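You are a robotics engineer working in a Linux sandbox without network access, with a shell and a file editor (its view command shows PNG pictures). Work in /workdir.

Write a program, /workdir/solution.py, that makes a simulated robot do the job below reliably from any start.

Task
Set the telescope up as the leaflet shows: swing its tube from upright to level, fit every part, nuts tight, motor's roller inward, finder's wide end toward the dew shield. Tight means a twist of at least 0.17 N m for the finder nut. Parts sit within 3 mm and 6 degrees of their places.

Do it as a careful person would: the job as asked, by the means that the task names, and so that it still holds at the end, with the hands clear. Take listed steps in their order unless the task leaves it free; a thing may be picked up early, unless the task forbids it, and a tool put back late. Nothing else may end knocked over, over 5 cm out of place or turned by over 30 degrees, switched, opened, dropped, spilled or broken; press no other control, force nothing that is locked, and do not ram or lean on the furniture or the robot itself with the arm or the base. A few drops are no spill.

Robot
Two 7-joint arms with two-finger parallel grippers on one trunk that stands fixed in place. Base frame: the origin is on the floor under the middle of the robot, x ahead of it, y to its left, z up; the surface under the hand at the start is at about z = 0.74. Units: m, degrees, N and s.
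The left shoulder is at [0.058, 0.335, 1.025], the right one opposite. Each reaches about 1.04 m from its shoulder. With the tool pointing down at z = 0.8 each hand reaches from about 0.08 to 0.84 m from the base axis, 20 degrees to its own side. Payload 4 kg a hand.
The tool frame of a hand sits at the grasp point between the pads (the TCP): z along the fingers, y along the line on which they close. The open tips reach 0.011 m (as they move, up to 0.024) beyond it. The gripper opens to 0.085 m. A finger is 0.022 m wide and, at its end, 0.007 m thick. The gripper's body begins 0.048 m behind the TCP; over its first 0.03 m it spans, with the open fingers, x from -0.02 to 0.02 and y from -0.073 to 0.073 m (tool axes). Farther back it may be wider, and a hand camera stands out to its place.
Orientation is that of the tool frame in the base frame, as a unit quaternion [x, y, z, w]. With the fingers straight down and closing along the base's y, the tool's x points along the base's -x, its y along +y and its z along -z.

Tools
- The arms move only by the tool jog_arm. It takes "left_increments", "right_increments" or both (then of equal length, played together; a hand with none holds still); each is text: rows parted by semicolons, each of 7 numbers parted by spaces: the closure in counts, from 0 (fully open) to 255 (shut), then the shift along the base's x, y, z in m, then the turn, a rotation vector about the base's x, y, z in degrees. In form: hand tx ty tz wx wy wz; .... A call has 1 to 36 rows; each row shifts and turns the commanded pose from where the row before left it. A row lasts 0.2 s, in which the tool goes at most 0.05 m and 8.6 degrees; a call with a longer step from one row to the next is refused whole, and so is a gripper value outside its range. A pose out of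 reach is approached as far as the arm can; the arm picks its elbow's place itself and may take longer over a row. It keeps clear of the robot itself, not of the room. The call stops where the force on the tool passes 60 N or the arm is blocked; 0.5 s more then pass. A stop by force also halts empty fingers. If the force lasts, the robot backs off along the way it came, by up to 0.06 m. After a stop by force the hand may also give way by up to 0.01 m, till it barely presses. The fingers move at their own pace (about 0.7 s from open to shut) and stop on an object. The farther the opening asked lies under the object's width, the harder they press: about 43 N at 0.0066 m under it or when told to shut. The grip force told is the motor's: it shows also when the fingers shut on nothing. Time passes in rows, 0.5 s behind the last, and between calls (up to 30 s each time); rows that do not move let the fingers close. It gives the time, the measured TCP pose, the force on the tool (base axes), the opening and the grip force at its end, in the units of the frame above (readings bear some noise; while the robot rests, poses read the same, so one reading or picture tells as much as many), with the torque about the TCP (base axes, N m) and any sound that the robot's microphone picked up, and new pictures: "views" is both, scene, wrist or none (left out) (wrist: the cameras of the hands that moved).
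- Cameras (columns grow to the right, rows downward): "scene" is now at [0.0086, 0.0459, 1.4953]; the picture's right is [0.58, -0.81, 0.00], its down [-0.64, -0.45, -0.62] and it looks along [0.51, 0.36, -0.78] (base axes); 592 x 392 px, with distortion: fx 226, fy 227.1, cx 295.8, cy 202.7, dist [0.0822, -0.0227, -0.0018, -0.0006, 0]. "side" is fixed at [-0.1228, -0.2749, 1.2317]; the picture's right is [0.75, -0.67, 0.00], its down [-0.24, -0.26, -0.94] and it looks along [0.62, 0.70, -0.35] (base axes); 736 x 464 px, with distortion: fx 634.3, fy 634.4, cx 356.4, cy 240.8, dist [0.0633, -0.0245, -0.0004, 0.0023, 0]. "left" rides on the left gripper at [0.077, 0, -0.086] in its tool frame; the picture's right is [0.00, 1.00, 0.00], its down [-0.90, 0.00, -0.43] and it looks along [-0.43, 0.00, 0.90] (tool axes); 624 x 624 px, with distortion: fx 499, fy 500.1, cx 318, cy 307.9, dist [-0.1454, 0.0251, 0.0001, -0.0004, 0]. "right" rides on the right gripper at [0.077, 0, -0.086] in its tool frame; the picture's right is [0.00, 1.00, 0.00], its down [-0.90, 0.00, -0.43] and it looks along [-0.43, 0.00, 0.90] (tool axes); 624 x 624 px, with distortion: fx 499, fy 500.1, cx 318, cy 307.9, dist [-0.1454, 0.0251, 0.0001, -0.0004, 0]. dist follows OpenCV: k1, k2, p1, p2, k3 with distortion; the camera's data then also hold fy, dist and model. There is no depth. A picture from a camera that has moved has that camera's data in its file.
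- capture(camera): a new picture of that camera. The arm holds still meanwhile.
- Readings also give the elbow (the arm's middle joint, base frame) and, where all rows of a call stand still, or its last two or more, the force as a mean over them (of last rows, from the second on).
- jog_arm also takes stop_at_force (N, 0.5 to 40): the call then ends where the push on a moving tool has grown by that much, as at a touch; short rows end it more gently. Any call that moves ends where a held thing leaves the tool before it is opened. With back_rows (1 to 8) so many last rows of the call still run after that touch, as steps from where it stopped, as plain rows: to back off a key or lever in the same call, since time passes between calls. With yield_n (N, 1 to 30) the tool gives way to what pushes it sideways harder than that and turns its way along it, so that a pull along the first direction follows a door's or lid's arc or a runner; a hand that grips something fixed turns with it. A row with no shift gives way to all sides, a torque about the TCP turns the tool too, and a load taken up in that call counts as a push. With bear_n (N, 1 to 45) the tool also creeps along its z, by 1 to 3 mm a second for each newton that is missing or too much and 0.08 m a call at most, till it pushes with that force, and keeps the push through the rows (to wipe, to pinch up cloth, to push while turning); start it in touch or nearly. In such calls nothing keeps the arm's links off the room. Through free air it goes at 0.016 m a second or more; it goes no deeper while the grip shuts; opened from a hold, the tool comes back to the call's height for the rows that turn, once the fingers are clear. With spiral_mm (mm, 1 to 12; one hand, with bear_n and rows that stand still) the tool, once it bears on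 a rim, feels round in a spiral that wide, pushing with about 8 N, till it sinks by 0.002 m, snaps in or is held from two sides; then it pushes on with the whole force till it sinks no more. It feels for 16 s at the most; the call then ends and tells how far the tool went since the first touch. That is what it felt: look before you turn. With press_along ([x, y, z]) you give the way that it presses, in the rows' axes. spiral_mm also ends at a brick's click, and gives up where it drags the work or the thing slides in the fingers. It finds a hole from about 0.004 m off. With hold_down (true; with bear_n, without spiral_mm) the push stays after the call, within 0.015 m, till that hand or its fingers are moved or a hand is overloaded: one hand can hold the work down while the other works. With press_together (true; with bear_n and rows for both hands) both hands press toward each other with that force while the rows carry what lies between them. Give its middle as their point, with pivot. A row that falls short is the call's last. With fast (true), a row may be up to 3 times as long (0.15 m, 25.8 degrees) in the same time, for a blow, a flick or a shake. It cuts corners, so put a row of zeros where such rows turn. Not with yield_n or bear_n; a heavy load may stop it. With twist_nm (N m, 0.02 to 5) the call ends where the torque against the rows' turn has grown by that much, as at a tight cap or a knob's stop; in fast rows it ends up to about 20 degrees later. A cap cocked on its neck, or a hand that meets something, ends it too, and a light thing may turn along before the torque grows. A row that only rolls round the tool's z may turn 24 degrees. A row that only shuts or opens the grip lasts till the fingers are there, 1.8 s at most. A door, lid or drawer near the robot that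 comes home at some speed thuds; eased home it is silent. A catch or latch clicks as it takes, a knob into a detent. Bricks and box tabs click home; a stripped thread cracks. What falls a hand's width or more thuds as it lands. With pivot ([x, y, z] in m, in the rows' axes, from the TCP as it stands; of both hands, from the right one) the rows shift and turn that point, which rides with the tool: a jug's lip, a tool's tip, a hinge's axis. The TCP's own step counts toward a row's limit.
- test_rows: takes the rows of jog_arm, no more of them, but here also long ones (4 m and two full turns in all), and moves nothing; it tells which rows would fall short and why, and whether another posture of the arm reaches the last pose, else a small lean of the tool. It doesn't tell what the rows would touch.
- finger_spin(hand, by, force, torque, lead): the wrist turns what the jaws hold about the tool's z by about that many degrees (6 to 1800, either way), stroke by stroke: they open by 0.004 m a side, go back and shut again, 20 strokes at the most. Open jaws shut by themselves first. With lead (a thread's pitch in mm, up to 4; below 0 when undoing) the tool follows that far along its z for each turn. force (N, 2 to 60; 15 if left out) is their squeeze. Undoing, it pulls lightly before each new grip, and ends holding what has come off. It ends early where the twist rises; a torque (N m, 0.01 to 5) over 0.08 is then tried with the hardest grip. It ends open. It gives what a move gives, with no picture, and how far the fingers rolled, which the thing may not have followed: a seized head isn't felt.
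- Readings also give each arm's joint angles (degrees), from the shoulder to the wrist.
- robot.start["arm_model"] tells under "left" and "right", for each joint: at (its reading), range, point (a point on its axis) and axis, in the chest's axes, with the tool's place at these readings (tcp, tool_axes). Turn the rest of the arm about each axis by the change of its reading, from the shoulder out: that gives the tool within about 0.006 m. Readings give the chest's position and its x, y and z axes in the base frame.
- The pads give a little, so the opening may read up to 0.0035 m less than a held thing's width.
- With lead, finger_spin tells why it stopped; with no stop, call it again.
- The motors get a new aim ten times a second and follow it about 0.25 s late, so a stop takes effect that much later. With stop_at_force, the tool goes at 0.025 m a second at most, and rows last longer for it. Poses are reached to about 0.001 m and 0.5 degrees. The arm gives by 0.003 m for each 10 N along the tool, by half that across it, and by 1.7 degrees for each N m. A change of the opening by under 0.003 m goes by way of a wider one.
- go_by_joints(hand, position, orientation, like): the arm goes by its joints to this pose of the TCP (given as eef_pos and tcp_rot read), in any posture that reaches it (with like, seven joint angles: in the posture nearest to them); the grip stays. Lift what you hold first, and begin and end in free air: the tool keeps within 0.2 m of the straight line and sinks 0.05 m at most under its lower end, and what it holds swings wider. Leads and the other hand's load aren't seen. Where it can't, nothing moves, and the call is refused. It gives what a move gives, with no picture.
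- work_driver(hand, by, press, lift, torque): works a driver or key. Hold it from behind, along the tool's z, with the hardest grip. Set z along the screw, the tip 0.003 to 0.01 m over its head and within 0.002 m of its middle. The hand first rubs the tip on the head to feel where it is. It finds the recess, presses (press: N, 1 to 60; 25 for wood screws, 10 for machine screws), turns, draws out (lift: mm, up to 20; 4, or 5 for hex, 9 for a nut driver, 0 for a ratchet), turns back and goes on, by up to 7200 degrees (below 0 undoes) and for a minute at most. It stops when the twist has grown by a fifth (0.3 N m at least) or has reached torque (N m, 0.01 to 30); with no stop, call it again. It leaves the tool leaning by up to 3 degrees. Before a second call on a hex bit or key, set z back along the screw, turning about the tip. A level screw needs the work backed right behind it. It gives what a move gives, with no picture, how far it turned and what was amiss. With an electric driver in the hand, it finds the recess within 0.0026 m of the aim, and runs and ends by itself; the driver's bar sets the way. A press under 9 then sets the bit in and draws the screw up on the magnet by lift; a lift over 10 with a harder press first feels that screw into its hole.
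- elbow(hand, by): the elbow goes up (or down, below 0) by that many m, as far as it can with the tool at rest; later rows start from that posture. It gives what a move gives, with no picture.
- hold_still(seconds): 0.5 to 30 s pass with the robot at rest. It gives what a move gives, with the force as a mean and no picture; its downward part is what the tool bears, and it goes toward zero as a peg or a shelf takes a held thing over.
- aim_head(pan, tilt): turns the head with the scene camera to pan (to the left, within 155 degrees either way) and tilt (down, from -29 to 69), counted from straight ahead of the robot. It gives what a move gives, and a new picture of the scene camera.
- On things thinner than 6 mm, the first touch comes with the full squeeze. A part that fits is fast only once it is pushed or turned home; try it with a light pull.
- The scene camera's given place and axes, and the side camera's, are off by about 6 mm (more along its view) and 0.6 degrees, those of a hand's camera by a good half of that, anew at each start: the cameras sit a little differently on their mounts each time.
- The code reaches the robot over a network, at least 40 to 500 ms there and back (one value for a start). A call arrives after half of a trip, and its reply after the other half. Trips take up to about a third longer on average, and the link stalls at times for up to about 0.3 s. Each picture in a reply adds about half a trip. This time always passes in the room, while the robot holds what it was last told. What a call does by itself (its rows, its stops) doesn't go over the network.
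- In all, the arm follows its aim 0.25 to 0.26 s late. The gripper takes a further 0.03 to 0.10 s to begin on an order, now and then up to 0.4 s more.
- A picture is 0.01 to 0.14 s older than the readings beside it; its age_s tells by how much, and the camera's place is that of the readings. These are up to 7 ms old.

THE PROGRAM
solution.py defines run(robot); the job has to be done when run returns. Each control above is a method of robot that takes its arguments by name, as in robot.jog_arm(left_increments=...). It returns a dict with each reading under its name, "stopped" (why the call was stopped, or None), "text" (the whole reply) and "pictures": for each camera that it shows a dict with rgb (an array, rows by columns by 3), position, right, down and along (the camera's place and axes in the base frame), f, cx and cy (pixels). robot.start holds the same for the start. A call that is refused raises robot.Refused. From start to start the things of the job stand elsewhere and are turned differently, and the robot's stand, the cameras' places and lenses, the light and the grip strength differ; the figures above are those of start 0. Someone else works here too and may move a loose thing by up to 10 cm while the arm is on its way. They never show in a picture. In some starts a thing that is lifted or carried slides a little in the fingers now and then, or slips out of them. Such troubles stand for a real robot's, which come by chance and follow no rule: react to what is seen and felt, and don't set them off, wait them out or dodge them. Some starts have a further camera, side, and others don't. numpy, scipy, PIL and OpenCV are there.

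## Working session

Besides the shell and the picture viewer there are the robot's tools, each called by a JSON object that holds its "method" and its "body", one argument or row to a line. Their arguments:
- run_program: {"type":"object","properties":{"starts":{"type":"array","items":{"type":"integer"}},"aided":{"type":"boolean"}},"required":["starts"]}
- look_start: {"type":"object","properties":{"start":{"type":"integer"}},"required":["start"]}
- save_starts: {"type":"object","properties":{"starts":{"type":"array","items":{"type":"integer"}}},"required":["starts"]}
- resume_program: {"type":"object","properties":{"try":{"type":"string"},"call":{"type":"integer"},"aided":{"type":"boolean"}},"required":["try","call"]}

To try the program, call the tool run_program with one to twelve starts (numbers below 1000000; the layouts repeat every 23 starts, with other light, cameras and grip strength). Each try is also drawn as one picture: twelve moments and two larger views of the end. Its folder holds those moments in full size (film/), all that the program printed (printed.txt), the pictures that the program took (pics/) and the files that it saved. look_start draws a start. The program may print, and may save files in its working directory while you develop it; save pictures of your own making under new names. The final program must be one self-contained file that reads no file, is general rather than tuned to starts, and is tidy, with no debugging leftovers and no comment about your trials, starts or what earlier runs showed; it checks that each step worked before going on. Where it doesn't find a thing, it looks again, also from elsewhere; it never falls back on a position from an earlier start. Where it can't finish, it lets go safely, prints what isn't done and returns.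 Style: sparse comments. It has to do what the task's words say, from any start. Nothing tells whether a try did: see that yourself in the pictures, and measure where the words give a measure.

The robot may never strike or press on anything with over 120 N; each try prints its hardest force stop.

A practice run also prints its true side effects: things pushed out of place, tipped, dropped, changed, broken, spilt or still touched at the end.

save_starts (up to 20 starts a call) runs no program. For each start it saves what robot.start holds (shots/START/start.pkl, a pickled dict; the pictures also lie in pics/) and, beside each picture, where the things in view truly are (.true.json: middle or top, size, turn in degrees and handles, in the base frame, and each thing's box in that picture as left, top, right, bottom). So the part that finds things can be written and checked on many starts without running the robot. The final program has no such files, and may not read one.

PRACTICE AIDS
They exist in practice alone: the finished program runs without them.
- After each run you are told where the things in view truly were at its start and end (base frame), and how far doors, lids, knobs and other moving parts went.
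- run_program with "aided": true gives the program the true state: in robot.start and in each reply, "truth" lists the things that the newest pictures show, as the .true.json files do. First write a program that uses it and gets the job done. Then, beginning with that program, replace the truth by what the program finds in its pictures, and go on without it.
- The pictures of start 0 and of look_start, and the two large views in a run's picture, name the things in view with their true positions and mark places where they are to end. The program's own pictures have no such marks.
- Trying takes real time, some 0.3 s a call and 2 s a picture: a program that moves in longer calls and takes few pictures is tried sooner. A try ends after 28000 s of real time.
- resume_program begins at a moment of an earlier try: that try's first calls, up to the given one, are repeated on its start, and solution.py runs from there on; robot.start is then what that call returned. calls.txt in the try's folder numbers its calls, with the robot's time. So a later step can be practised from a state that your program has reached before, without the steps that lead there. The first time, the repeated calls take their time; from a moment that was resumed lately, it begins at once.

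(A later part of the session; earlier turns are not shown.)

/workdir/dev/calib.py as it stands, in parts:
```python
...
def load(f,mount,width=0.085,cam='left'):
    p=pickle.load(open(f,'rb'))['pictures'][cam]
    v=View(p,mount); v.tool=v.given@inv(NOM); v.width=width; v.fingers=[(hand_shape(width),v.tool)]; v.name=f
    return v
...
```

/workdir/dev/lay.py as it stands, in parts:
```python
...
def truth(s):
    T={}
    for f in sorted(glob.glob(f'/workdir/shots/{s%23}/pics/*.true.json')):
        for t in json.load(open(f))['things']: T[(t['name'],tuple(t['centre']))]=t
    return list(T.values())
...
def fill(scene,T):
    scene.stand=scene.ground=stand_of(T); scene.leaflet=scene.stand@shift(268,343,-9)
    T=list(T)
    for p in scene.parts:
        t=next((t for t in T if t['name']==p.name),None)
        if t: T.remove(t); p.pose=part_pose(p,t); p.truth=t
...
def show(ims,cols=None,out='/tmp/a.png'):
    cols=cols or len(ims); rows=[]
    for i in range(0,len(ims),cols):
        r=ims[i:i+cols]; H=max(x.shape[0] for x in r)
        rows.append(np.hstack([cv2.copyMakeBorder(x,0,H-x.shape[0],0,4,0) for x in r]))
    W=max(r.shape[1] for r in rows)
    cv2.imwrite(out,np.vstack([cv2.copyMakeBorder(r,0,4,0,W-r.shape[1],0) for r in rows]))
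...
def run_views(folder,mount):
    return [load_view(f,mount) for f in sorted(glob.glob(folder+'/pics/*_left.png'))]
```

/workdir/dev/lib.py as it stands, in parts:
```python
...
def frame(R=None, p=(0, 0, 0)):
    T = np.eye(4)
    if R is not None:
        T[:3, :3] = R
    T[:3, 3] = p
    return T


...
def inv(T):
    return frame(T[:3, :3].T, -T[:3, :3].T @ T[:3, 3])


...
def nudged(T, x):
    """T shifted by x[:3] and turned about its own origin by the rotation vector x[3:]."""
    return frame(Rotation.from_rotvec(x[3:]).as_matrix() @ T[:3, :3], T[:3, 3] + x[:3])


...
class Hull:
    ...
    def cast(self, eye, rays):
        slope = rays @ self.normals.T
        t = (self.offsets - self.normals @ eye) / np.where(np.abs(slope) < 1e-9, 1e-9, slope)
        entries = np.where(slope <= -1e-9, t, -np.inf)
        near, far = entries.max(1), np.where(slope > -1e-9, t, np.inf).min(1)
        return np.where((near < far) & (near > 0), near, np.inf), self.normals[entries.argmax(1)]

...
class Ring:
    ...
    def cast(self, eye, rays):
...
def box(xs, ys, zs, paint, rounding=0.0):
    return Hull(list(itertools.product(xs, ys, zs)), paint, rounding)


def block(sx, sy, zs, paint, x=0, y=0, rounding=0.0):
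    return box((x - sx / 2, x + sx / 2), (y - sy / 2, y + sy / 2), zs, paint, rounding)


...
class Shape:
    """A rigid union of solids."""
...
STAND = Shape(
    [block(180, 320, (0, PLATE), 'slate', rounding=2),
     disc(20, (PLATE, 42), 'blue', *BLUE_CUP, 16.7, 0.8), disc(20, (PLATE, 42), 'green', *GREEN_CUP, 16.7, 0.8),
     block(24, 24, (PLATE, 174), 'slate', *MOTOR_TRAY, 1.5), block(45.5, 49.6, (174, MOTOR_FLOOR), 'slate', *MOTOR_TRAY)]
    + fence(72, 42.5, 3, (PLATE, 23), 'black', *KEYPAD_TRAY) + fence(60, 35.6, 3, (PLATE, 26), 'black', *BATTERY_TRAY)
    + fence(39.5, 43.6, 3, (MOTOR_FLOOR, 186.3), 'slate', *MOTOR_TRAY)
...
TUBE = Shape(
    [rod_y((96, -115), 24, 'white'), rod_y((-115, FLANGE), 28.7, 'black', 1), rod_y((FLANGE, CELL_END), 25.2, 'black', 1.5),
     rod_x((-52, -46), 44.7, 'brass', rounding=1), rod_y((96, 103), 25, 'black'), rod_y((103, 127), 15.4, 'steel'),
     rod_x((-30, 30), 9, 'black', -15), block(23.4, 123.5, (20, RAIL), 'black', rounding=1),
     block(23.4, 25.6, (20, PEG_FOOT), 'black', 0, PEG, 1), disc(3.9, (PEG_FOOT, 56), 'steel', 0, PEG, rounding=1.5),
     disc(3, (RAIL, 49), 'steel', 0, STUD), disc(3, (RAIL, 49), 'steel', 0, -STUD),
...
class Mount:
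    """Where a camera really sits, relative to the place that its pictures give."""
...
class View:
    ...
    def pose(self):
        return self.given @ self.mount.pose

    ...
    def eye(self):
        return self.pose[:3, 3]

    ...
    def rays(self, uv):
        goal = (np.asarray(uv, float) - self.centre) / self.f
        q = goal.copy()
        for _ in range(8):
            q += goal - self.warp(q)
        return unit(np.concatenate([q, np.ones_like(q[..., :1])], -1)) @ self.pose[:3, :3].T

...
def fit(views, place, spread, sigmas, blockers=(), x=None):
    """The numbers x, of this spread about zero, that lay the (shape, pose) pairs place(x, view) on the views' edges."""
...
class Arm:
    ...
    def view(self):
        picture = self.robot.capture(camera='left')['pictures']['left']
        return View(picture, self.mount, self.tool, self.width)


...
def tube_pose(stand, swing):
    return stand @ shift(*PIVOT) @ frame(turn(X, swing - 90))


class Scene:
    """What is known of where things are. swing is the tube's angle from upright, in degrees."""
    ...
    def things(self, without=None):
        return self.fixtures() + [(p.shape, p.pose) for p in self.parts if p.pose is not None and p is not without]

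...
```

{"method": "run_program", "body": {
  "starts": [1,3,6,8,9,11,14,15,17,18,19,22],
  "aided": true
}}

```text
start 1: the program ran to its end; ended at 65 s after 26 calls; force stops 0; side effects: none; picture: runs/009_start1/film.png
truly, at the start (base frame, m): roller motor middle [0.503, 0.778, 0.77], turned -108.0 degrees; battery pack middle [0.415, 0.757, 0.766], turned 144.0 degrees; keypad middle [0.353, 0.623, 0.76], turned 100.0 degrees; blue eyepiece middle [0.635, 0.049, 0.76], turned -44.0 degrees; green eyepiece middle [0.35, 0.185, 0.775], turned -51.0 degrees; red eyepiece middle [0.385, 0.296, 0.782], turned 173.0 degrees; barlow lens middle [0.453, 0.237, 0.779], turned 108.0 degrees; counterweight middle [0.707, 0.397, 0.751], turned 37.0 degrees; dew shield middle [0.62, 0.725, 0.781], turned -8.0 degrees; finder bracket middle [0.374, 0.464, 0.764], turned -46.0 degrees; finder scope middle [0.617, 0.817, 0.772], turned -59.0 degrees; finder nut middle [0.678, 0.268, 0.747], turned -144.0 degrees; finder nut middle [0.559, 0.144, 0.756], turned -21.0 degrees; telescope tube middle [0.587, 0.462, 0.956], turned to -0.0 degrees (shut 0.0, open 90.0); telescope stand middle [0.55, 0.46, 0.857], turned -90.0 degrees; telescope board middle [0.505, 0.46, 0.75], turned -90.0 degrees
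truly, at the end (base frame, m): roller motor middle [0.503, 0.778, 0.77], turned -108.0 degrees; battery pack middle [0.415, 0.757, 0.766], turned 144.0 degrees; keypad middle [0.353, 0.623, 0.76], turned 100.0 degrees; blue eyepiece middle [0.635, 0.049, 0.76], turned -44.0 degrees; green eyepiece middle [0.35, 0.185, 0.775], turned -51.0 degrees; red eyepiece middle [0.385, 0.296, 0.782], turned 173.0 degrees; barlow lens middle [0.453, 0.237, 0.779], turned 108.0 degrees; counterweight middle [0.707, 0.397, 0.751], turned 37.0 degrees; dew shield middle [0.62, 0.725, 0.781], turned -8.0 degrees; finder bracket middle [0.374, 0.464, 0.764], turned -46.0 degrees; finder scope middle [0.617, 0.817, 0.772], turned -59.0 degrees; finder nut middle [0.678, 0.268, 0.747], turned -144.0 degrees; finder nut middle [0.559, 0.144, 0.756], turned -21.0 degrees; telescope tube middle [0.587, 0.462, 0.956], turned to -0.0 degrees (shut 0.0, open 90.0); telescope stand middle [0.55, 0.46, 0.857], turned -90.0 degrees; telescope board middle [0.505, 0.46, 0.75], turned -90.0 degrees
truly, parts that move: telescope tube turns from 0 (shut) to 90 (open) degrees: -0 at the start, -0 to -0 on the way, -0 at the end

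start 3: the program ran to its end; ended at 57 s after 26 calls; force stops 0; side effects: none; picture: runs/009_start3/film.png
truly, at the start (base frame, m): roller motor middle [0.352, 0.768, 0.761], turned 114.0 degrees; battery pack middle [0.228, 0.556, 0.762], turned -3.0 degrees; keypad middle [0.253, 0.645, 0.76], turned 2.0 degrees; blue eyepiece middle [0.634, 0.113, 0.758], turned -81.0 degrees; green eyepiece middle [0.351, 0.138, 0.775], turned -55.0 degrees; red eyepiece middle [0.517, 0.021, 0.782], turned 34.0 degrees; barlow lens middle [0.278, 0.04, 0.779], turned 9.0 degrees; counterweight middle [0.599, 0.412, 0.751], turned -126.0 degrees; dew shield middle [0.52, 0.625, 0.781], turned 1.0 degrees; finder bracket middle [0.298, 0.376, 0.764], turned 113.0 degrees; finder scope middle [0.394, 0.615, 0.772], turned -34.0 degrees; finder nut middle [0.246, 0.252, 0.756], turned 112.0 degrees; finder nut middle [0.359, 0.069, 0.756], turned 155.0 degrees; telescope tube middle [0.487, 0.362, 0.956], turned to -0.0 degrees (shut 0.0, open 90.0); yellow lead middle [0.563, -0.098, 0.743]; telescope stand middle [0.45, 0.36, 0.857], turned -90.0 degrees
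truly, at the end (base frame, m): roller motor middle [0.352, 0.768, 0.761], turned 114.0 degrees; battery pack middle [0.228, 0.556, 0.762], turned -3.0 degrees; keypad middle [0.253, 0.645, 0.76], turned 2.0 degrees; blue eyepiece middle [0.634, 0.113, 0.758], turned -81.0 degrees; green eyepiece middle [0.351, 0.138, 0.775], turned -55.0 degrees; red eyepiece middle [0.517, 0.021, 0.782], turned 34.0 degrees; barlow lens middle [0.278, 0.04, 0.779], turned 9.0 degrees; counterweight middle [0.599, 0.412, 0.751], turned -126.0 degrees; dew shield middle [0.52, 0.625, 0.781], turned 1.0 degrees; finder bracket middle [0.298, 0.376, 0.764], turned 113.0 degrees; finder scope middle [0.394, 0.615, 0.772], turned -34.0 degrees; finder nut middle [0.246, 0.252, 0.756], turned 112.0 degrees; finder nut middle [0.359, 0.069, 0.756], turned 155.0 degrees; telescope tube middle [0.487, 0.362, 0.956], turned to -0.0 degrees (shut 0.0, open 90.0); telescope stand middle [0.45, 0.36, 0.857], turned -90.0 degrees; telescope board middle [0.405, 0.36, 0.75], turned -90.0 degrees
truly, parts that move: telescope tube turns from 0 (shut) to 90 (open) degrees: -0 at the start, -0 to -0 on the way, -0 at the end
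  drift [-30.   0.   0.  77. -24.  91.  68.] [19. -0. 19.  0.  0.  0.  0.]

start 6: the program ran to its end; ended at 55 s after 25 calls; force stops 0; side effects: none; picture: runs/009_start6/film.png
truly, at the start (base frame, m): roller motor middle [0.645, 0.645, 0.761], turned -109.0 degrees; battery pack middle [0.26, 0.786, 0.766], turned 101.0 degrees; keypad middle [0.251, 0.647, 0.76], turned -58.0 degrees; blue eyepiece middle [0.597, 0.469, 0.769], turned -78.0 degrees; green eyepiece middle [0.458, 0.209, 0.775], turned 168.0 degrees; red eyepiece middle [0.264, 0.22, 0.782], turned -70.0 degrees; barlow lens middle [0.426, 0.363, 0.779], turned 98.0 degrees; counterweight middle [0.339, 0.282, 0.76], turned -58.0 degrees; dew shield middle [0.52, 0.825, 0.781], turned 2.0 degrees; finder bracket middle [0.309, 0.44, 0.764], turned 79.0 degrees; finder scope middle [0.358, 0.85, 0.772], turned -156.0 degrees; finder nut middle [0.322, 0.191, 0.751], turned -19.0 degrees; finder nut middle [0.608, 0.217, 0.747], turned 47.0 degrees; telescope tube middle [0.487, 0.562, 0.956], turned to -0.0 degrees (shut 0.0, open 90.0); yellow lead middle [0.563, 0.102, 0.743]; red lead middle [0.563, -0.023, 0.743]
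truly, at the end (base frame, m): roller motor middle [0.645, 0.645, 0.761], turned -109.0 degrees; battery pack middle [0.26, 0.786, 0.766], turned 101.0 degrees; keypad middle [0.251, 0.647, 0.76], turned -58.0 degrees; blue eyepiece middle [0.597, 0.469, 0.769], turned -78.0 degrees; green eyepiece middle [0.458, 0.209, 0.775], turned 168.0 degrees; red eyepiece middle [0.264, 0.22, 0.782], turned -70.0 degrees; barlow lens middle [0.426, 0.363, 0.779], turned 98.0 degrees; counterweight middle [0.339, 0.282, 0.76], turned -58.0 degrees; dew shield middle [0.52, 0.825, 0.781], turned 2.0 degrees; finder bracket middle [0.309, 0.44, 0.764], turned 79.0 degrees; finder scope middle [0.358, 0.85, 0.772], turned -156.0 degrees; finder nut middle [0.322, 0.191, 0.751], turned -19.0 degrees; finder nut middle [0.608, 0.217, 0.747], turned 47.0 degrees; telescope tube middle [0.487, 0.562, 0.956], turned to -0.0 degrees (shut 0.0, open 90.0); telescope stand middle [0.45, 0.56, 0.857], turned -90.0 degrees; telescope board middle [0.405, 0.56, 0.75], turned -90.0 degrees
truly, parts that move: telescope tube turns from 0 (shut) to 90 (open) degrees: -0 at the start, -0 to -0 on the way, -0 at the end

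start 8: the program ran to its end; ended at 59 s after 26 calls; force stops 0; side effects: none; picture: runs/009_start8/film.png
truly, at the start (base frame, m): roller motor middle [0.37, 0.817, 0.761], turned 16.0 degrees; battery pack middle [0.3, 0.722, 0.766], turned -34.0 degrees; keypad middle [0.312, 0.584, 0.76], turned -76.0 degrees; blue eyepiece middle [0.679, 0.304, 0.758], turned 86.0 degrees; green eyepiece middle [0.658, 0.067, 0.759], turned 98.0 degrees; red eyepiece middle [0.517, 0.012, 0.773], turned 34.0 degrees; barlow lens middle [0.349, 0.068, 0.779], turned -16.0 degrees; counterweight middle [0.357, 0.173, 0.76], turned -29.0 degrees; dew shield middle [0.57, 0.675, 0.781], turned -1.0 degrees; finder bracket middle [0.324, 0.386, 0.764], turned 175.0 degrees; finder scope middle [0.594, 0.815, 0.763], turned -79.0 degrees; finder nut middle [0.285, 0.112, 0.749], turned 32.0 degrees; finder nut middle [0.299, 0.336, 0.756], turned -53.0 degrees; telescope tube middle [0.537, 0.412, 0.956], turned to -0.0 degrees (shut 0.0, open 90.0); telescope stand middle [0.5, 0.41, 0.857], turned -90.0 degrees; telescope board middle [0.455, 0.41, 0.75], turned -90.0 degrees
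truly, at the end (base frame, m): roller motor middle [0.37, 0.817, 0.761], turned 16.0 degrees; battery pack middle [0.3, 0.722, 0.766], turned -34.0 degrees; keypad middle [0.312, 0.584, 0.76], turned -76.0 degrees; blue eyepiece middle [0.679, 0.304, 0.758], turned 86.0 degrees; green eyepiece middle [0.658, 0.067, 0.759], turned 98.0 degrees; red eyepiece middle [0.517, 0.012, 0.773], turned 34.0 degrees; barlow lens middle [0.349, 0.068, 0.779], turned -16.0 degrees; counterweight middle [0.357, 0.173, 0.76], turned -29.0 degrees; dew shield middle [0.57, 0.675, 0.781], turned -1.0 degrees; finder bracket middle [0.324, 0.386, 0.764], turned 175.0 degrees; finder scope middle [0.594, 0.815, 0.763], turned -79.0 degrees; finder nut middle [0.285, 0.112, 0.749], turned 32.0 degrees; finder nut middle [0.299, 0.336, 0.756], turned -53.0 degrees; telescope tube middle [0.537, 0.412, 0.956], turned to -0.0 degrees (shut 0.0, open 90.0); telescope stand middle [0.5, 0.41, 0.857], turned -90.0 degrees; telescope board middle [0.455, 0.41, 0.75], turned -90.0 degrees
truly, parts that move: telescope tube turns from 0 (shut) to 90 (open) degrees: -0 at the start, -0 to -0 on the way, -0 at the end

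start 9: the program ran to its end; ended at 68 s after 26 calls; force stops 0; side effects: none; picture: runs/009_start9/film.png
truly, at the start (base frame, m): roller motor middle [0.396, 0.655, 0.77], turned 104.0 degrees; battery pack middle [0.507, 0.786, 0.763], turned -16.0 degrees; keypad middle [0.31, 0.588, 0.76], turned -111.0 degrees; blue eyepiece middle [0.302, 0.204, 0.778], turned 123.0 degrees; green eyepiece middle [0.301, 0.076, 0.775], turned 80.0 degrees; red eyepiece middle [0.336, 0.279, 0.782], turned -26.0 degrees; barlow lens middle [0.676, 0.189, 0.77], turned 122.0 degrees; counterweight middle [0.417, 0.042, 0.757], turned -114.0 degrees; dew shield middle [0.57, 0.675, 0.781], turned -4.0 degrees; finder bracket middle [0.345, 0.38, 0.764], turned -90.0 degrees; finder scope middle [0.392, 0.835, 0.763], turned -180.0 degrees; finder nut middle [0.664, 0.314, 0.747], turned 135.0 degrees; finder nut middle [0.505, 0.103, 0.756], turned -53.0 degrees; telescope tube middle [0.537, 0.412, 0.956], turned to -0.0 degrees (shut 0.0, open 90.0); telescope stand middle [0.5, 0.41, 0.857], turned -90.0 degrees; telescope board middle [0.455, 0.41, 0.75], turned -90.0 degrees
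truly, at the end (base frame, m): roller motor middle [0.396, 0.655, 0.77], turned 104.0 degrees; battery pack middle [0.507, 0.786, 0.763], turned -16.0 degrees; keypad middle [0.31, 0.588, 0.76], turned -111.0 degrees; blue eyepiece middle [0.302, 0.204, 0.778], turned 123.0 degrees; green eyepiece middle [0.301, 0.076, 0.775], turned 80.0 degrees; red eyepiece middle [0.336, 0.279, 0.782], turned -26.0 degrees; barlow lens middle [0.676, 0.189, 0.77], turned 122.0 degrees; counterweight middle [0.417, 0.042, 0.757], turned -114.0 degrees; dew shield middle [0.57, 0.675, 0.781], turned -4.0 degrees; finder bracket middle [0.345, 0.38, 0.764], turned -90.0 degrees; finder scope middle [0.392, 0.835, 0.763], turned -180.0 degrees; finder nut middle [0.664, 0.314, 0.747], turned 135.0 degrees; finder nut middle [0.505, 0.103, 0.756], turned -53.0 degrees; telescope tube middle [0.537, 0.412, 0.956], turned to -0.0 degrees (shut 0.0, open 90.0); telescope stand middle [0.5, 0.41, 0.857], turned -90.0 degrees; telescope board middle [0.455, 0.41, 0.75], turned -90.0 degrees
truly, parts that move: telescope tube turns from 0 (shut) to 90 (open) degrees: -0 at the start, -0 to -0 on the way, -0 at the end

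start 11: the program ran to its end; ended at 55 s after 25 calls; force stops 0; side effects: none; picture: runs/009_start11/film.png
truly, at the start (base frame, m): roller motor middle [0.391, 0.768, 0.77], turned 21.0 degrees; battery pack middle [0.304, 0.859, 0.766], turned -124.0 degrees; keypad middle [0.237, 0.439, 0.758], turned -165.0 degrees; blue eyepiece middle [0.638, 0.392, 0.769], turned -136.0 degrees; green eyepiece middle [0.309, 0.3, 0.775], turned 124.0 degrees; red eyepiece middle [0.411, 0.256, 0.782], turned 146.0 degrees; barlow lens middle [0.445, 0.159, 0.77], turned -123.0 degrees; counterweight middle [0.636, 0.492, 0.751], turned 33.0 degrees; dew shield middle [0.52, 0.825, 0.781], turned -5.0 degrees; finder bracket middle [0.272, 0.666, 0.764], turned -97.0 degrees; finder scope middle [0.425, 0.862, 0.772], turned -100.0 degrees; finder nut middle [0.548, 0.353, 0.756], turned 31.0 degrees; finder nut middle [0.373, 0.192, 0.751], turned -12.0 degrees; telescope tube middle [0.487, 0.562, 0.956], turned to -0.0 degrees (shut 0.0, open 90.0); red lead middle [0.563, -0.023, 0.743]; telescope stand middle [0.45, 0.56, 0.857], turned -90.0 degrees
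truly, at the end (base frame, m): roller motor middle [0.391, 0.768, 0.77], turned 21.0 degrees; battery pack middle [0.304, 0.859, 0.766], turned -124.0 degrees; keypad middle [0.237, 0.439, 0.758], turned -165.0 degrees; blue eyepiece middle [0.638, 0.392, 0.769], turned -136.0 degrees; green eyepiece middle [0.309, 0.3, 0.775], turned 124.0 degrees; red eyepiece middle [0.411, 0.256, 0.782], turned 146.0 degrees; barlow lens middle [0.445, 0.159, 0.77], turned -123.0 degrees; counterweight middle [0.636, 0.492, 0.751], turned 33.0 degrees; dew shield middle [0.52, 0.825, 0.781], turned -5.0 degrees; finder bracket middle [0.272, 0.666, 0.764], turned -97.0 degrees; finder scope middle [0.425, 0.862, 0.772], turned -100.0 degrees; finder nut middle [0.548, 0.353, 0.756], turned 31.0 degrees; finder nut middle [0.373, 0.192, 0.751], turned -12.0 degrees; telescope tube middle [0.487, 0.562, 0.956], turned to -0.0 degrees (shut 0.0, open 90.0); telescope stand middle [0.45, 0.56, 0.857], turned -90.0 degrees; telescope board middle [0.405, 0.56, 0.75], turned -90.0 degrees
truly, parts that move: telescope tube turns from 0 (shut) to 90 (open) degrees: -0 at the start, -0 to -0 on the way, -0 at the end

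start 14: the program ran to its end; ended at 51 s after 25 calls; force stops 0; side effects: none; picture: runs/009_start14/film.png
truly, at the start (base frame, m): roller motor middle [0.308, 0.787, 0.77], turned 70.0 degrees; battery pack middle [0.401, 0.757, 0.766], turned 119.0 degrees; keypad middle [0.302, 0.614, 0.76], turned -103.0 degrees; blue eyepiece middle [0.497, 0.083, 0.759], turned -174.0 degrees; green eyepiece middle [0.315, 0.526, 0.775], turned 81.0 degrees; red eyepiece middle [0.433, 0.065, 0.773], turned -111.0 degrees; barlow lens middle [0.647, 0.573, 0.77], turned -123.0 degrees; counterweight middle [0.619, 0.146, 0.757], turned -45.0 degrees; dew shield middle [0.57, 0.775, 0.781], turned -6.0 degrees; finder bracket middle [0.298, 0.268, 0.764], turned -116.0 degrees; finder scope middle [0.403, 0.894, 0.763], turned -104.0 degrees; finder nut middle [0.665, 0.321, 0.747], turned 116.0 degrees; finder nut middle [0.536, 0.151, 0.756], turned 150.0 degrees; telescope tube middle [0.538, 0.512, 0.956], turned to -0.0 degrees (shut 0.0, open 90.0); telescope stand middle [0.5, 0.51, 0.857], turned -90.0 degrees; telescope board middle [0.455, 0.51, 0.75], turned -90.0 degrees
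truly, at the end (base frame, m): roller motor middle [0.308, 0.787, 0.77], turned 70.0 degrees; battery pack middle [0.401, 0.757, 0.766], turned 119.0 degrees; keypad middle [0.302, 0.614, 0.76], turned -103.0 degrees; blue eyepiece middle [0.497, 0.083, 0.759], turned -174.0 degrees; green eyepiece middle [0.315, 0.526, 0.775], turned 81.0 degrees; red eyepiece middle [0.433, 0.065, 0.773], turned -111.0 degrees; barlow lens middle [0.647, 0.573, 0.77], turned -123.0 degrees; counterweight middle [0.619, 0.146, 0.757], turned -45.0 degrees; dew shield middle [0.57, 0.775, 0.781], turned -6.0 degrees; finder bracket middle [0.298, 0.268, 0.764], turned -116.0 degrees; finder scope middle [0.403, 0.894, 0.763], turned -104.0 degrees; finder nut middle [0.665, 0.321, 0.747], turned 116.0 degrees; finder nut middle [0.536, 0.151, 0.756], turned 150.0 degrees; telescope tube middle [0.538, 0.512, 0.956], turned to -0.0 degrees (shut 0.0, open 90.0); telescope stand middle [0.5, 0.51, 0.857], turned -90.0 degrees; telescope board middle [0.455, 0.51, 0.75], turned -90.0 degrees
truly, parts that move: telescope tube turns from 0 (shut) to 90 (open) degrees: -0 at the start, -0 to -0 on the way, -0 at the end

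start 15: the program ran to its end; ended at 59 s after 25 calls; force stops 0; side effects: none; picture: runs/009_start15/film.png
truly, at the start (base frame, m): roller motor middle [0.234, 0.551, 0.768], turned -51.0 degrees; battery pack middle [0.346, 0.676, 0.766], turned -3.0 degrees; keypad middle [0.246, 0.663, 0.76], turned -147.0 degrees; blue eyepiece middle [0.376, 0.029, 0.759], turned -178.0 degrees; green eyepiece middle [0.511, 0.221, 0.775], turned -110.0 degrees; red eyepiece middle [0.551, 0.107, 0.782], turned -178.0 degrees; barlow lens middle [0.639, 0.491, 0.77], turned -179.0 degrees; counterweight middle [0.348, 0.23, 0.76], turned 102.0 degrees; dew shield middle [0.52, 0.725, 0.781], turned 0.0 degrees; finder bracket middle [0.307, 0.441, 0.764], turned -73.0 degrees; finder scope middle [0.307, 0.877, 0.763], turned -161.0 degrees; finder nut middle [0.327, 0.289, 0.756], turned -10.0 degrees; finder nut middle [0.611, 0.215, 0.747], turned 76.0 degrees; telescope tube middle [0.488, 0.462, 0.956], turned to -0.0 degrees (shut 0.0, open 90.0); telescope stand middle [0.45, 0.46, 0.857], turned -90.0 degrees; telescope board middle [0.405, 0.46, 0.75], turned -90.0 degrees
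truly, at the end (base frame, m): roller motor middle [0.234, 0.551, 0.768], turned -51.0 degrees; battery pack middle [0.346, 0.676, 0.766], turned -3.0 degrees; keypad middle [0.246, 0.663, 0.76], turned -147.0 degrees; blue eyepiece middle [0.376, 0.029, 0.759], turned -178.0 degrees; green eyepiece middle [0.511, 0.221, 0.775], turned -110.0 degrees; red eyepiece middle [0.551, 0.107, 0.782], turned -178.0 degrees; barlow lens middle [0.639, 0.491, 0.77], turned -179.0 degrees; counterweight middle [0.348, 0.23, 0.76], turned 102.0 degrees; dew shield middle [0.52, 0.725, 0.781], turned 0.0 degrees; finder bracket middle [0.307, 0.441, 0.764], turned -73.0 degrees; finder scope middle [0.307, 0.877, 0.763], turned -161.0 degrees; finder nut middle [0.327, 0.289, 0.756], turned -10.0 degrees; finder nut middle [0.611, 0.215, 0.747], turned 76.0 degrees; telescope tube middle [0.488, 0.462, 0.956], turned to -0.0 degrees (shut 0.0, open 90.0); telescope stand middle [0.45, 0.46, 0.857], turned -90.0 degrees; telescope board middle [0.405, 0.46, 0.75], turned -90.0 degrees
truly, parts that move: telescope tube turns from 0 (shut) to 90 (open) degrees: -0 at the start, -0 to -0 on the way, -0 at the end

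start 17: the program ran to its end; ended at 58 s after 26 calls; force stops 0; side effects: none; picture: runs/009_start17/film.png
truly, at the start (base frame, m): roller motor middle [0.307, 0.682, 0.77], turned -112.0 degrees; battery pack middle [0.375, 0.777, 0.765], turned 174.0 degrees; keypad middle [0.375, 0.499, 0.76], turned 176.0 degrees; blue eyepiece middle [0.512, 0.097, 0.778], turned -94.0 degrees; green eyepiece middle [0.686, 0.402, 0.766], turned 156.0 degrees; red eyepiece middle [0.319, 0.1, 0.782], turned 50.0 degrees; barlow lens middle [0.706, 0.161, 0.77], turned -25.0 degrees; counterweight middle [0.468, 0.17, 0.76], turned -113.0 degrees; dew shield middle [0.57, 0.675, 0.781], turned -6.0 degrees; finder bracket middle [0.415, 0.645, 0.764], turned -17.0 degrees; finder scope middle [0.555, 0.799, 0.75], turned -2.0 degrees; finder nut middle [0.285, 0.34, 0.749], turned -37.0 degrees; finder nut middle [0.351, 0.429, 0.756], turned 174.0 degrees; telescope tube middle [0.538, 0.412, 0.956], turned to -0.0 degrees (shut 0.0, open 90.0); telescope stand middle [0.5, 0.41, 0.857], turned -90.0 degrees; yellow lead middle [0.613, -0.048, 0.743]
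truly, at the end (base frame, m): roller motor middle [0.307, 0.682, 0.77], turned -112.0 degrees; battery pack middle [0.375, 0.777, 0.765], turned 174.0 degrees; keypad middle [0.375, 0.499, 0.76], turned 176.0 degrees; blue eyepiece middle [0.512, 0.097, 0.778], turned -94.0 degrees; green eyepiece middle [0.686, 0.402, 0.766], turned 156.0 degrees; red eyepiece middle [0.319, 0.1, 0.782], turned 50.0 degrees; barlow lens middle [0.706, 0.161, 0.77], turned -25.0 degrees; counterweight middle [0.468, 0.17, 0.76], turned -113.0 degrees; dew shield middle [0.57, 0.675, 0.781], turned -6.0 degrees; finder bracket middle [0.415, 0.645, 0.764], turned -17.0 degrees; finder scope middle [0.555, 0.799, 0.75], turned -2.0 degrees; finder nut middle [0.285, 0.34, 0.749], turned -37.0 degrees; finder nut middle [0.351, 0.429, 0.756], turned 174.0 degrees; telescope tube middle [0.538, 0.412, 0.956], turned to -0.0 degrees (shut 0.0, open 90.0); telescope stand middle [0.5, 0.41, 0.857], turned -90.0 degrees; telescope board middle [0.455, 0.41, 0.75], turned -90.0 degrees
truly, parts that move: telescope tube turns from 0 (shut) to 90 (open) degrees: -0 at the start, -0 to -0 on the way, -0 at the end

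start 18: the program ran to its end; ended at 55 s after 25 calls; force stops 0; side effects: none; picture: runs/009_start18/film.png
truly, at the start (base frame, m): roller motor middle [0.39, 0.706, 0.77], turned -73.0 degrees; battery pack middle [0.451, 0.94, 0.762], turned -102.0 degrees; keypad middle [0.713, 0.664, 0.751], turned -118.0 degrees; blue eyepiece middle [0.592, 0.231, 0.778], turned -163.0 degrees; green eyepiece middle [0.529, 0.242, 0.775], turned -4.0 degrees; red eyepiece middle [0.372, 0.347, 0.782], turned 33.0 degrees; barlow lens middle [0.398, 0.124, 0.76], turned -178.0 degrees; counterweight middle [0.708, 0.453, 0.751], turned -114.0 degrees; dew shield middle [0.62, 0.825, 0.781], turned -2.0 degrees; finder bracket middle [0.395, 0.482, 0.764], turned -74.0 degrees; finder scope middle [0.578, 0.938, 0.763], turned 3.0 degrees; finder nut middle [0.428, 0.624, 0.756], turned -137.0 degrees; finder nut middle [0.436, 0.368, 0.756], turned -114.0 degrees; telescope tube middle [0.587, 0.562, 0.956], turned to -0.0 degrees (shut 0.0, open 90.0); telescope stand middle [0.55, 0.56, 0.857], turned -90.0 degrees; telescope board middle [0.505, 0.56, 0.75], turned -90.0 degrees
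truly, at the end (base frame, m): roller motor middle [0.39, 0.706, 0.77], turned -73.0 degrees; battery pack middle [0.451, 0.94, 0.762], turned -102.0 degrees; keypad middle [0.713, 0.664, 0.751], turned -118.0 degrees; blue eyepiece middle [0.592, 0.231, 0.778], turned -163.0 degrees; green eyepiece middle [0.529, 0.242, 0.775], turned -4.0 degrees; red eyepiece middle [0.372, 0.347, 0.782], turned 33.0 degrees; barlow lens middle [0.398, 0.124, 0.76], turned -178.0 degrees; counterweight middle [0.708, 0.453, 0.751], turned -114.0 degrees; dew shield middle [0.62, 0.825, 0.781], turned -2.0 degrees; finder bracket middle [0.395, 0.482, 0.764], turned -74.0 degrees; finder scope middle [0.578, 0.938, 0.763], turned 3.0 degrees; finder nut middle [0.428, 0.624, 0.756], turned -137.0 degrees; finder nut middle [0.436, 0.368, 0.756], turned -114.0 degrees; telescope tube middle [0.587, 0.562, 0.956], turned to -0.0 degrees (shut 0.0, open 90.0); telescope stand middle [0.55, 0.56, 0.857], turned -90.0 degrees; telescope board middle [0.505, 0.56, 0.75], turned -90.0 degrees
truly, parts that move: telescope tube turns from 0 (shut) to 90 (open) degrees: -0 at the start, -0 to -0 on the way, -0 at the end

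start 19: the program ran to its end; ended at 59 s after 26 calls; force stops 0; side effects: none; picture: runs/009_start19/film.png
truly, at the start (base frame, m): roller motor middle [0.418, 0.609, 0.77], turned -154.0 degrees; battery pack middle [0.408, 0.684, 0.766], turned 115.0 degrees; keypad middle [0.404, 0.54, 0.76], turned -83.0 degrees; blue eyepiece middle [0.452, 0.129, 0.778], turned -132.0 degrees; green eyepiece middle [0.547, -0.051, 0.758], turned 1.0 degrees; red eyepiece middle [0.591, 0.143, 0.782], turned 12.0 degrees; barlow lens middle [0.713, 0.242, 0.77], turned -22.0 degrees; counterweight middle [0.383, 0.09, 0.76], turned 114.0 degrees; dew shield middle [0.62, 0.625, 0.781], turned -6.0 degrees; finder bracket middle [0.358, 0.271, 0.764], turned 57.0 degrees; finder scope middle [0.528, 0.681, 0.772], turned 84.0 degrees; finder nut middle [0.334, 0.429, 0.749], turned -64.0 degrees; finder nut middle [0.658, 0.1, 0.756], turned -158.0 degrees; telescope tube middle [0.587, 0.362, 0.956], turned to -0.0 degrees (shut 0.0, open 90.0); telescope stand middle [0.55, 0.36, 0.857], turned -90.0 degrees; telescope board middle [0.505, 0.36, 0.75], turned -90.0 degrees
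truly, at the end (base frame, m): roller motor middle [0.418, 0.609, 0.77], turned -154.0 degrees; battery pack middle [0.408, 0.684, 0.766], turned 115.0 degrees; keypad middle [0.404, 0.54, 0.76], turned -83.0 degrees; blue eyepiece middle [0.452, 0.129, 0.778], turned -132.0 degrees; green eyepiece middle [0.547, -0.051, 0.758], turned 1.0 degrees; red eyepiece middle [0.591, 0.143, 0.782], turned 12.0 degrees; barlow lens middle [0.713, 0.242, 0.77], turned -22.0 degrees; counterweight middle [0.383, 0.09, 0.76], turned 114.0 degrees; dew shield middle [0.62, 0.625, 0.781], turned -6.0 degrees; finder bracket middle [0.358, 0.271, 0.764], turned 57.0 degrees; finder scope middle [0.528, 0.681, 0.772], turned 84.0 degrees; finder nut middle [0.334, 0.429, 0.749], turned -64.0 degrees; finder nut middle [0.658, 0.1, 0.756], turned -158.0 degrees; telescope tube middle [0.587, 0.362, 0.956], turned to -0.0 degrees (shut 0.0, open 90.0); telescope stand middle [0.55, 0.36, 0.857], turned -90.0 degrees; telescope board middle [0.505, 0.36, 0.75], turned -90.0 degrees
truly, parts that move: telescope tube turns from 0 (shut) to 90 (open) degrees: -0 at the start, -0 to -0 on the way, -0 at the end

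start 22: the program ran to its end; ended at 50 s after 25 calls; force stops 0; side effects: none; picture: runs/009_start22/film.png
truly, at the start (base frame, m): roller motor middle [0.504, 0.885, 0.767], turned 177.0 degrees; battery pack middle [0.337, 0.59, 0.766], turned -35.0 degrees; keypad middle [0.327, 0.354, 0.76], turned 63.0 degrees; blue eyepiece middle [0.535, 0.264, 0.778], turned -46.0 degrees; green eyepiece middle [0.504, 0.102, 0.766], turned 26.0 degrees; red eyepiece middle [0.688, 0.294, 0.758], turned 93.0 degrees; barlow lens middle [0.38, 0.169, 0.779], turned -170.0 degrees; counterweight middle [0.402, 0.107, 0.751], turned 23.0 degrees; dew shield middle [0.57, 0.775, 0.781], turned -2.0 degrees; finder bracket middle [0.345, 0.48, 0.764], turned -90.0 degrees; finder scope middle [0.33, 0.728, 0.772], turned -63.0 degrees; finder nut middle [0.674, 0.486, 0.747], turned 174.0 degrees; finder nut middle [0.678, 0.389, 0.747], turned -119.0 degrees; telescope tube middle [0.538, 0.512, 0.956], turned to -0.0 degrees (shut 0.0, open 90.0); telescope stand middle [0.5, 0.51, 0.857], turned -90.0 degrees; telescope board middle [0.455, 0.51, 0.75], turned -90.0 degrees
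truly, at the end (base frame, m): roller motor middle [0.504, 0.885, 0.767], turned 177.0 degrees; battery pack middle [0.337, 0.59, 0.766], turned -35.0 degrees; keypad middle [0.327, 0.354, 0.76], turned 63.0 degrees; blue eyepiece middle [0.535, 0.264, 0.778], turned -46.0 degrees; green eyepiece middle [0.504, 0.102, 0.766], turned 26.0 degrees; red eyepiece middle [0.688, 0.294, 0.758], turned 93.0 degrees; barlow lens middle [0.38, 0.169, 0.779], turned -170.0 degrees; counterweight middle [0.402, 0.107, 0.751], turned 23.0 degrees; dew shield middle [0.57, 0.775, 0.781], turned -2.0 degrees; finder bracket middle [0.345, 0.48, 0.764], turned -90.0 degrees; finder scope middle [0.33, 0.728, 0.772], turned -63.0 degrees; finder nut middle [0.674, 0.486, 0.747], turned 174.0 degrees; finder nut middle [0.678, 0.389, 0.747], turned -119.0 degrees; telescope tube middle [0.538, 0.512, 0.956], turned to -0.0 degrees (shut 0.0, open 90.0); telescope stand middle [0.5, 0.51, 0.857], turned -90.0 degrees; telescope board middle [0.455, 0.51, 0.75], turned -90.0 degrees
truly, parts that move: telescope tube turns from 0 (shut) to 90 (open) degrees: -0 at the start, -0 to -0 on the way, -0 at the end
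```

```bash
ls /workdir/runs
```

```text
002_start1
004_start0
005_start0
006_start0
007_start0
007_start7
008_start0
009_start1
009_start11
009_start14
009_start15
009_start17
009_start18
009_start19
009_start22
009_start3
009_start6
009_start8
009_start9
```

```bash
cd /workdir
cat > dev/label.py <<'EOF'
from lay import *
RUNS=[(int(f.split('start')[1]),f) for f in sorted(glob.glob('/workdir/runs/00[79]_start*'))]
if __name__=='__main__':
  cal={}; pix=[]
  for s,f in RUNS:
    m=Mount(); V=run_views(f,m)[1:]; sc=Scene(); fill(sc,truth(s)); G=sc.stand
    def place(x,view):
        S=nudged(G,np.r_[x[:3],0,0,x[3]]); C=view.pose@inv(view.given@nudged(np.eye(4),x[5:]))
        return [(STAND,C@S),(TUBE,C@tube_pose(S,x[4]))]
    x=fit(V,place,[.01,.01,.005,.05,2]+[.004]*3+[.008]*3,(8,5,3,2,1.3,1))
    m.pose=nudged(np.eye(4),x[5:]); sc.stand=nudged(G,np.r_[x[:3],0,0,x[3]]); sc.ground=sc.stand
    cal[s]=(m.pose,sc.stand); print(s,np.round(x*1000,1))
    good=[]
    for p in sc.parts:
        if p.pose is None: continue
        ok=p.truth['tilt']<3 or p.name=='dew shield'
        if ok:
            T=p.pose; y=fit(V,lambda x,v:[(p.shape,nudged(T,np.r_[x[:3],0,0,x[3]]))],[.002,.002,.002,.03],(2,1.3),sc.things(p)); p.pose=nudged(T,np.r_[y[:3],0,0,y[3]]); good.append(p)
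    for i,v in enumerate(V):
        uv=np.stack(np.meshgrid(np.arange(4,620,2),np.arange(4,620,2)),-1); R=v.rays(uv.reshape(-1,2))
        ground=Shape([box((-240,480),(-370,560),(-20,-9),'table'),block(320,720,(-9,0),'board',-45,0)])
        big=Shape([box((-60,60),(-60,60),(-30,70),'skip')]); lf=Shape([box((-130,150),(-260,260),(0,280),'skip')])
        items=[(ground,sc.ground,'g'),(STAND,sc.stand,'stand'),(TUBE,sc.tube,'tube'),(lf,sc.leaflet,'l'),(*v.fingers[0],'h')]+[(p.shape,p.pose,p.name) if p in good else (big,frame(None,p.middle),'x') for p in sc.parts if p.pose is not None]
        D=np.full(len(R),np.inf); lab=np.zeros(len(R),int); names=['']; nz=np.zeros(len(R))
        for sh,T,n in items:
            d,ix,nm=sh.cast(T,v.eye,R); w=d<D; D[w]=d[w]; lab[w]=len(names)+ix[w]; nz[w]=nm[w,2]; names+=[(n,str(k)) for k in sh.paints[:-1]]
        L=lab.reshape(uv.shape[:2]).astype(np.float32); k=np.ones((3,3),'uint8'); inner=(cv2.erode(L,k)==cv2.dilate(L,k)).ravel()
        rgb=cv2.GaussianBlur(v.rgb.astype(np.float32),(0,0),0.7)[uv[...,1],uv[...,0]].reshape(-1,3)
        d={}
        for j,n in enumerate(names):
            w=np.flatnonzero(inner&(lab==j))
            if n and len(w) and n[1]!='skip':
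                if len(w)>1500: w=np.random.choice(w,1500,replace=False)
                d.setdefault(n,[]).append(np.c_[rgb[w],nz[w]])
        pix.append((s,i,{n:np.vstack(a).astype(np.float32) for n,a in d.items()}))
  pickle.dump(cal,open('cal.pkl','wb')); pickle.dump(pix,open('pix.pkl','wb'))
EOF
cd dev && time python3 label.py && python3 - <<'EOF'
import pickle,numpy as np
pix=pickle.load(open('pix.pkl','rb'))
np.set_printoptions(linewidth=200,suppress=True)
for s in sorted({p[0] for p in pix}):
    W=np.array([np.median(np.vstack([d[k] for k in (('g','board'),('g','table')) if k in d])[:,:3],0) for a,i,d in pix if a==s])
    print(s,np.round(W[:,1]).astype(int),np.round(np.median(W[:,0]/W[:,1]),2),np.round(np.std(W[:,0]/W[:,1]),2),np.round(np.median(W[:,2]/W[:,1]),2),np.round(np.std(W[:,2]/W[:,1]),2))
EOF
```

```text
0 [  0.5  -0.2   1.1   0.3 -43.5  -1.3   1.6   2.9  -3.   -1.1   0. ]
7 [ -0.5  -0.5   1.8  -0.2 -28.6   1.6   0.7   1.7   0.3  -2.1   2.6]
1 [  0.2   0.1   1.1   0.3 -26.7  -0.4  -0.9   0.8  -0.5   0.    2.3]
11 [  0.1   1.    0.8  -0.2 -76.8  -4.3  -1.7  -2.6  -4.3   9.3  -2.6]
14 [  0.4  -0.5   1.3   0.4 -54.2   2.6  -0.6   2.5  -2.8  -0.4   2.4]
15 [  0.2  -0.3   1.    0.7 -73.9  -1.6  -1.7   0.2  -1.1   5.4   0.1]
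17 [  0.4   0.    1.2  -0.4  19.4   0.2   0.1  -8.1 -11.1  -2.8   3. ]
18 [  0.5   0.3   1.1   1.2 -55.6   1.8  -0.1  -5.2  -4.5   1.3   1.3]
19 [  0.5   0.3   1.5   0.3 -62.4  -2.8   2.7  -1.4  -1.    6.4  -7.2]
22 [  1.    0.4   1.7   0.3 -17.5   1.4  -3.2  -3.7   2.1   3.2  -2.9]
3 [  0.1   0.4   1.3   0.  -42.    0.4  -1.9   1.    1.9   2.5   0.9]
6 [  0.4  -0.    1.3  -0.3 -44.7   2.5   0.6  -2.8   5.1   2.8   0.8]
8 [  0.2   0.3   1.1   0.2 -87.3  -2.6   1.1  -0.1   4.8  -0.1   2.5]
9 [  0.2  -0.5   1.3   0.2 -89.1   3.1  -4.9  -5.2  -3.6  -1.2  -3.8]
0 [103  98 108 104 112 126 120 113 114  94  96] 1.25 0.01 0.7 0.02
1 [110 104 120 119 107  94 117 116 128 130 116] 1.25 0.01 0.67 0.02
3 [ 97  99 121 115 114 101 112  98  96 124 114] 1.29 0.01 0.61 0.01
6 [109 103 131 109 102 107 108 122 114 124 110] 1.26 0.01 0.68 0.01
7 [ 97 102  98 110 113 111 109 101  95 109  97] 1.15 0.01 0.74 0.01
8 [108 118 126 138 118 109 112 115 124 136 108] 1.21 0.02 0.69 0.01
9 [111  89 133 118 112  96 116 120 109 123 121] 1.24 0.01 0.68 0.02
11 [102 114 116 107 106 112 114 110 110 121  94] 1.15 0.01 0.73 0.01
14 [ 99 113 116 110 109 107 126 109 117 112  93] 1.25 0.01 0.63 0.02
15 [115 111 126 124 120 108 124 114 119 114 106] 1.22 0.01 0.71 0.01
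17 [127 122 165 179 142 122 146 155 130 166 138] 1.16 0.01 0.72 0.02
18 [114 122 113 112 112 115 114 133 122 114 113] 1.14 0.01 0.73 0.01
19 [117 117 145 153 128 122 105 128 122 151 129] 1.26 0.01 0.64 0.02
22 [ 99 102 122  97 105  91 109 115  99 104  86] 1.3 0.01 0.67 0.01
real	1m4.946s
user	1m4.011s
sys	0m0.392s
```

```bash
cd /workdir/dev && rm -f /tmp/a.png && cat > feat.py <<'EOF'
import pickle,numpy as np,cv2
pix=pickle.load(open('/workdir/dev/pix.pkl','rb'))
F={}
for s,i,d in pix:
    W=np.median(np.vstack([d[k] for k in (('g','board'),('g','table')) if k in d])[:,:3],0)
    for k,a in d.items():
        q=np.log(a[:,:3]/W*[1.2,1,0.7]+0.08)-np.log(np.array([1.2,1,0.7])+0.08)
        F.setdefault(k,[]).append(np.c_[q.mean(1),q[:,0]-q[:,1],q[:,2]-q[:,1],a[:,3],np.full(len(a),s)])
F={k:np.vstack(v) for k,v in F.items()}
if __name__=='__main__':
    from lay import show
    keys=[k for k in F if len(F[k])>300 and k[0] not in('tube','h') and k!=('stand','black')]
    ims=[]
    for k in keys:
        f=F[k]; row=[]
        for (i,j,ri,rj) in ((1,2,(-1.2,1.8),(-1.6,1.4)),(2,0,(-1.6,1.4),(-2,1))):
            H=np.histogram2d(f[:,j],f[:,i],150,[rj,ri])[0][::-1]; H=np.sqrt(H/H.max())**0.8
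            im=cv2.applyColorMap((H*255).astype('uint8'),cv2.COLORMAP_INFERNO)
            x=int(-ri[0]*50); y=150-int(-rj[0]*50); im[y,::3]=160; im[::3,x]=160; row.append(im)
        im=np.hstack(row); cv2.putText(im,f'{k[0]} {k[1]}',(2,12),0,0.45,(255,255,255),1); ims.append(im)
    show(ims,6)
EOF
python3 feat.py
```

```text
(no output)
```

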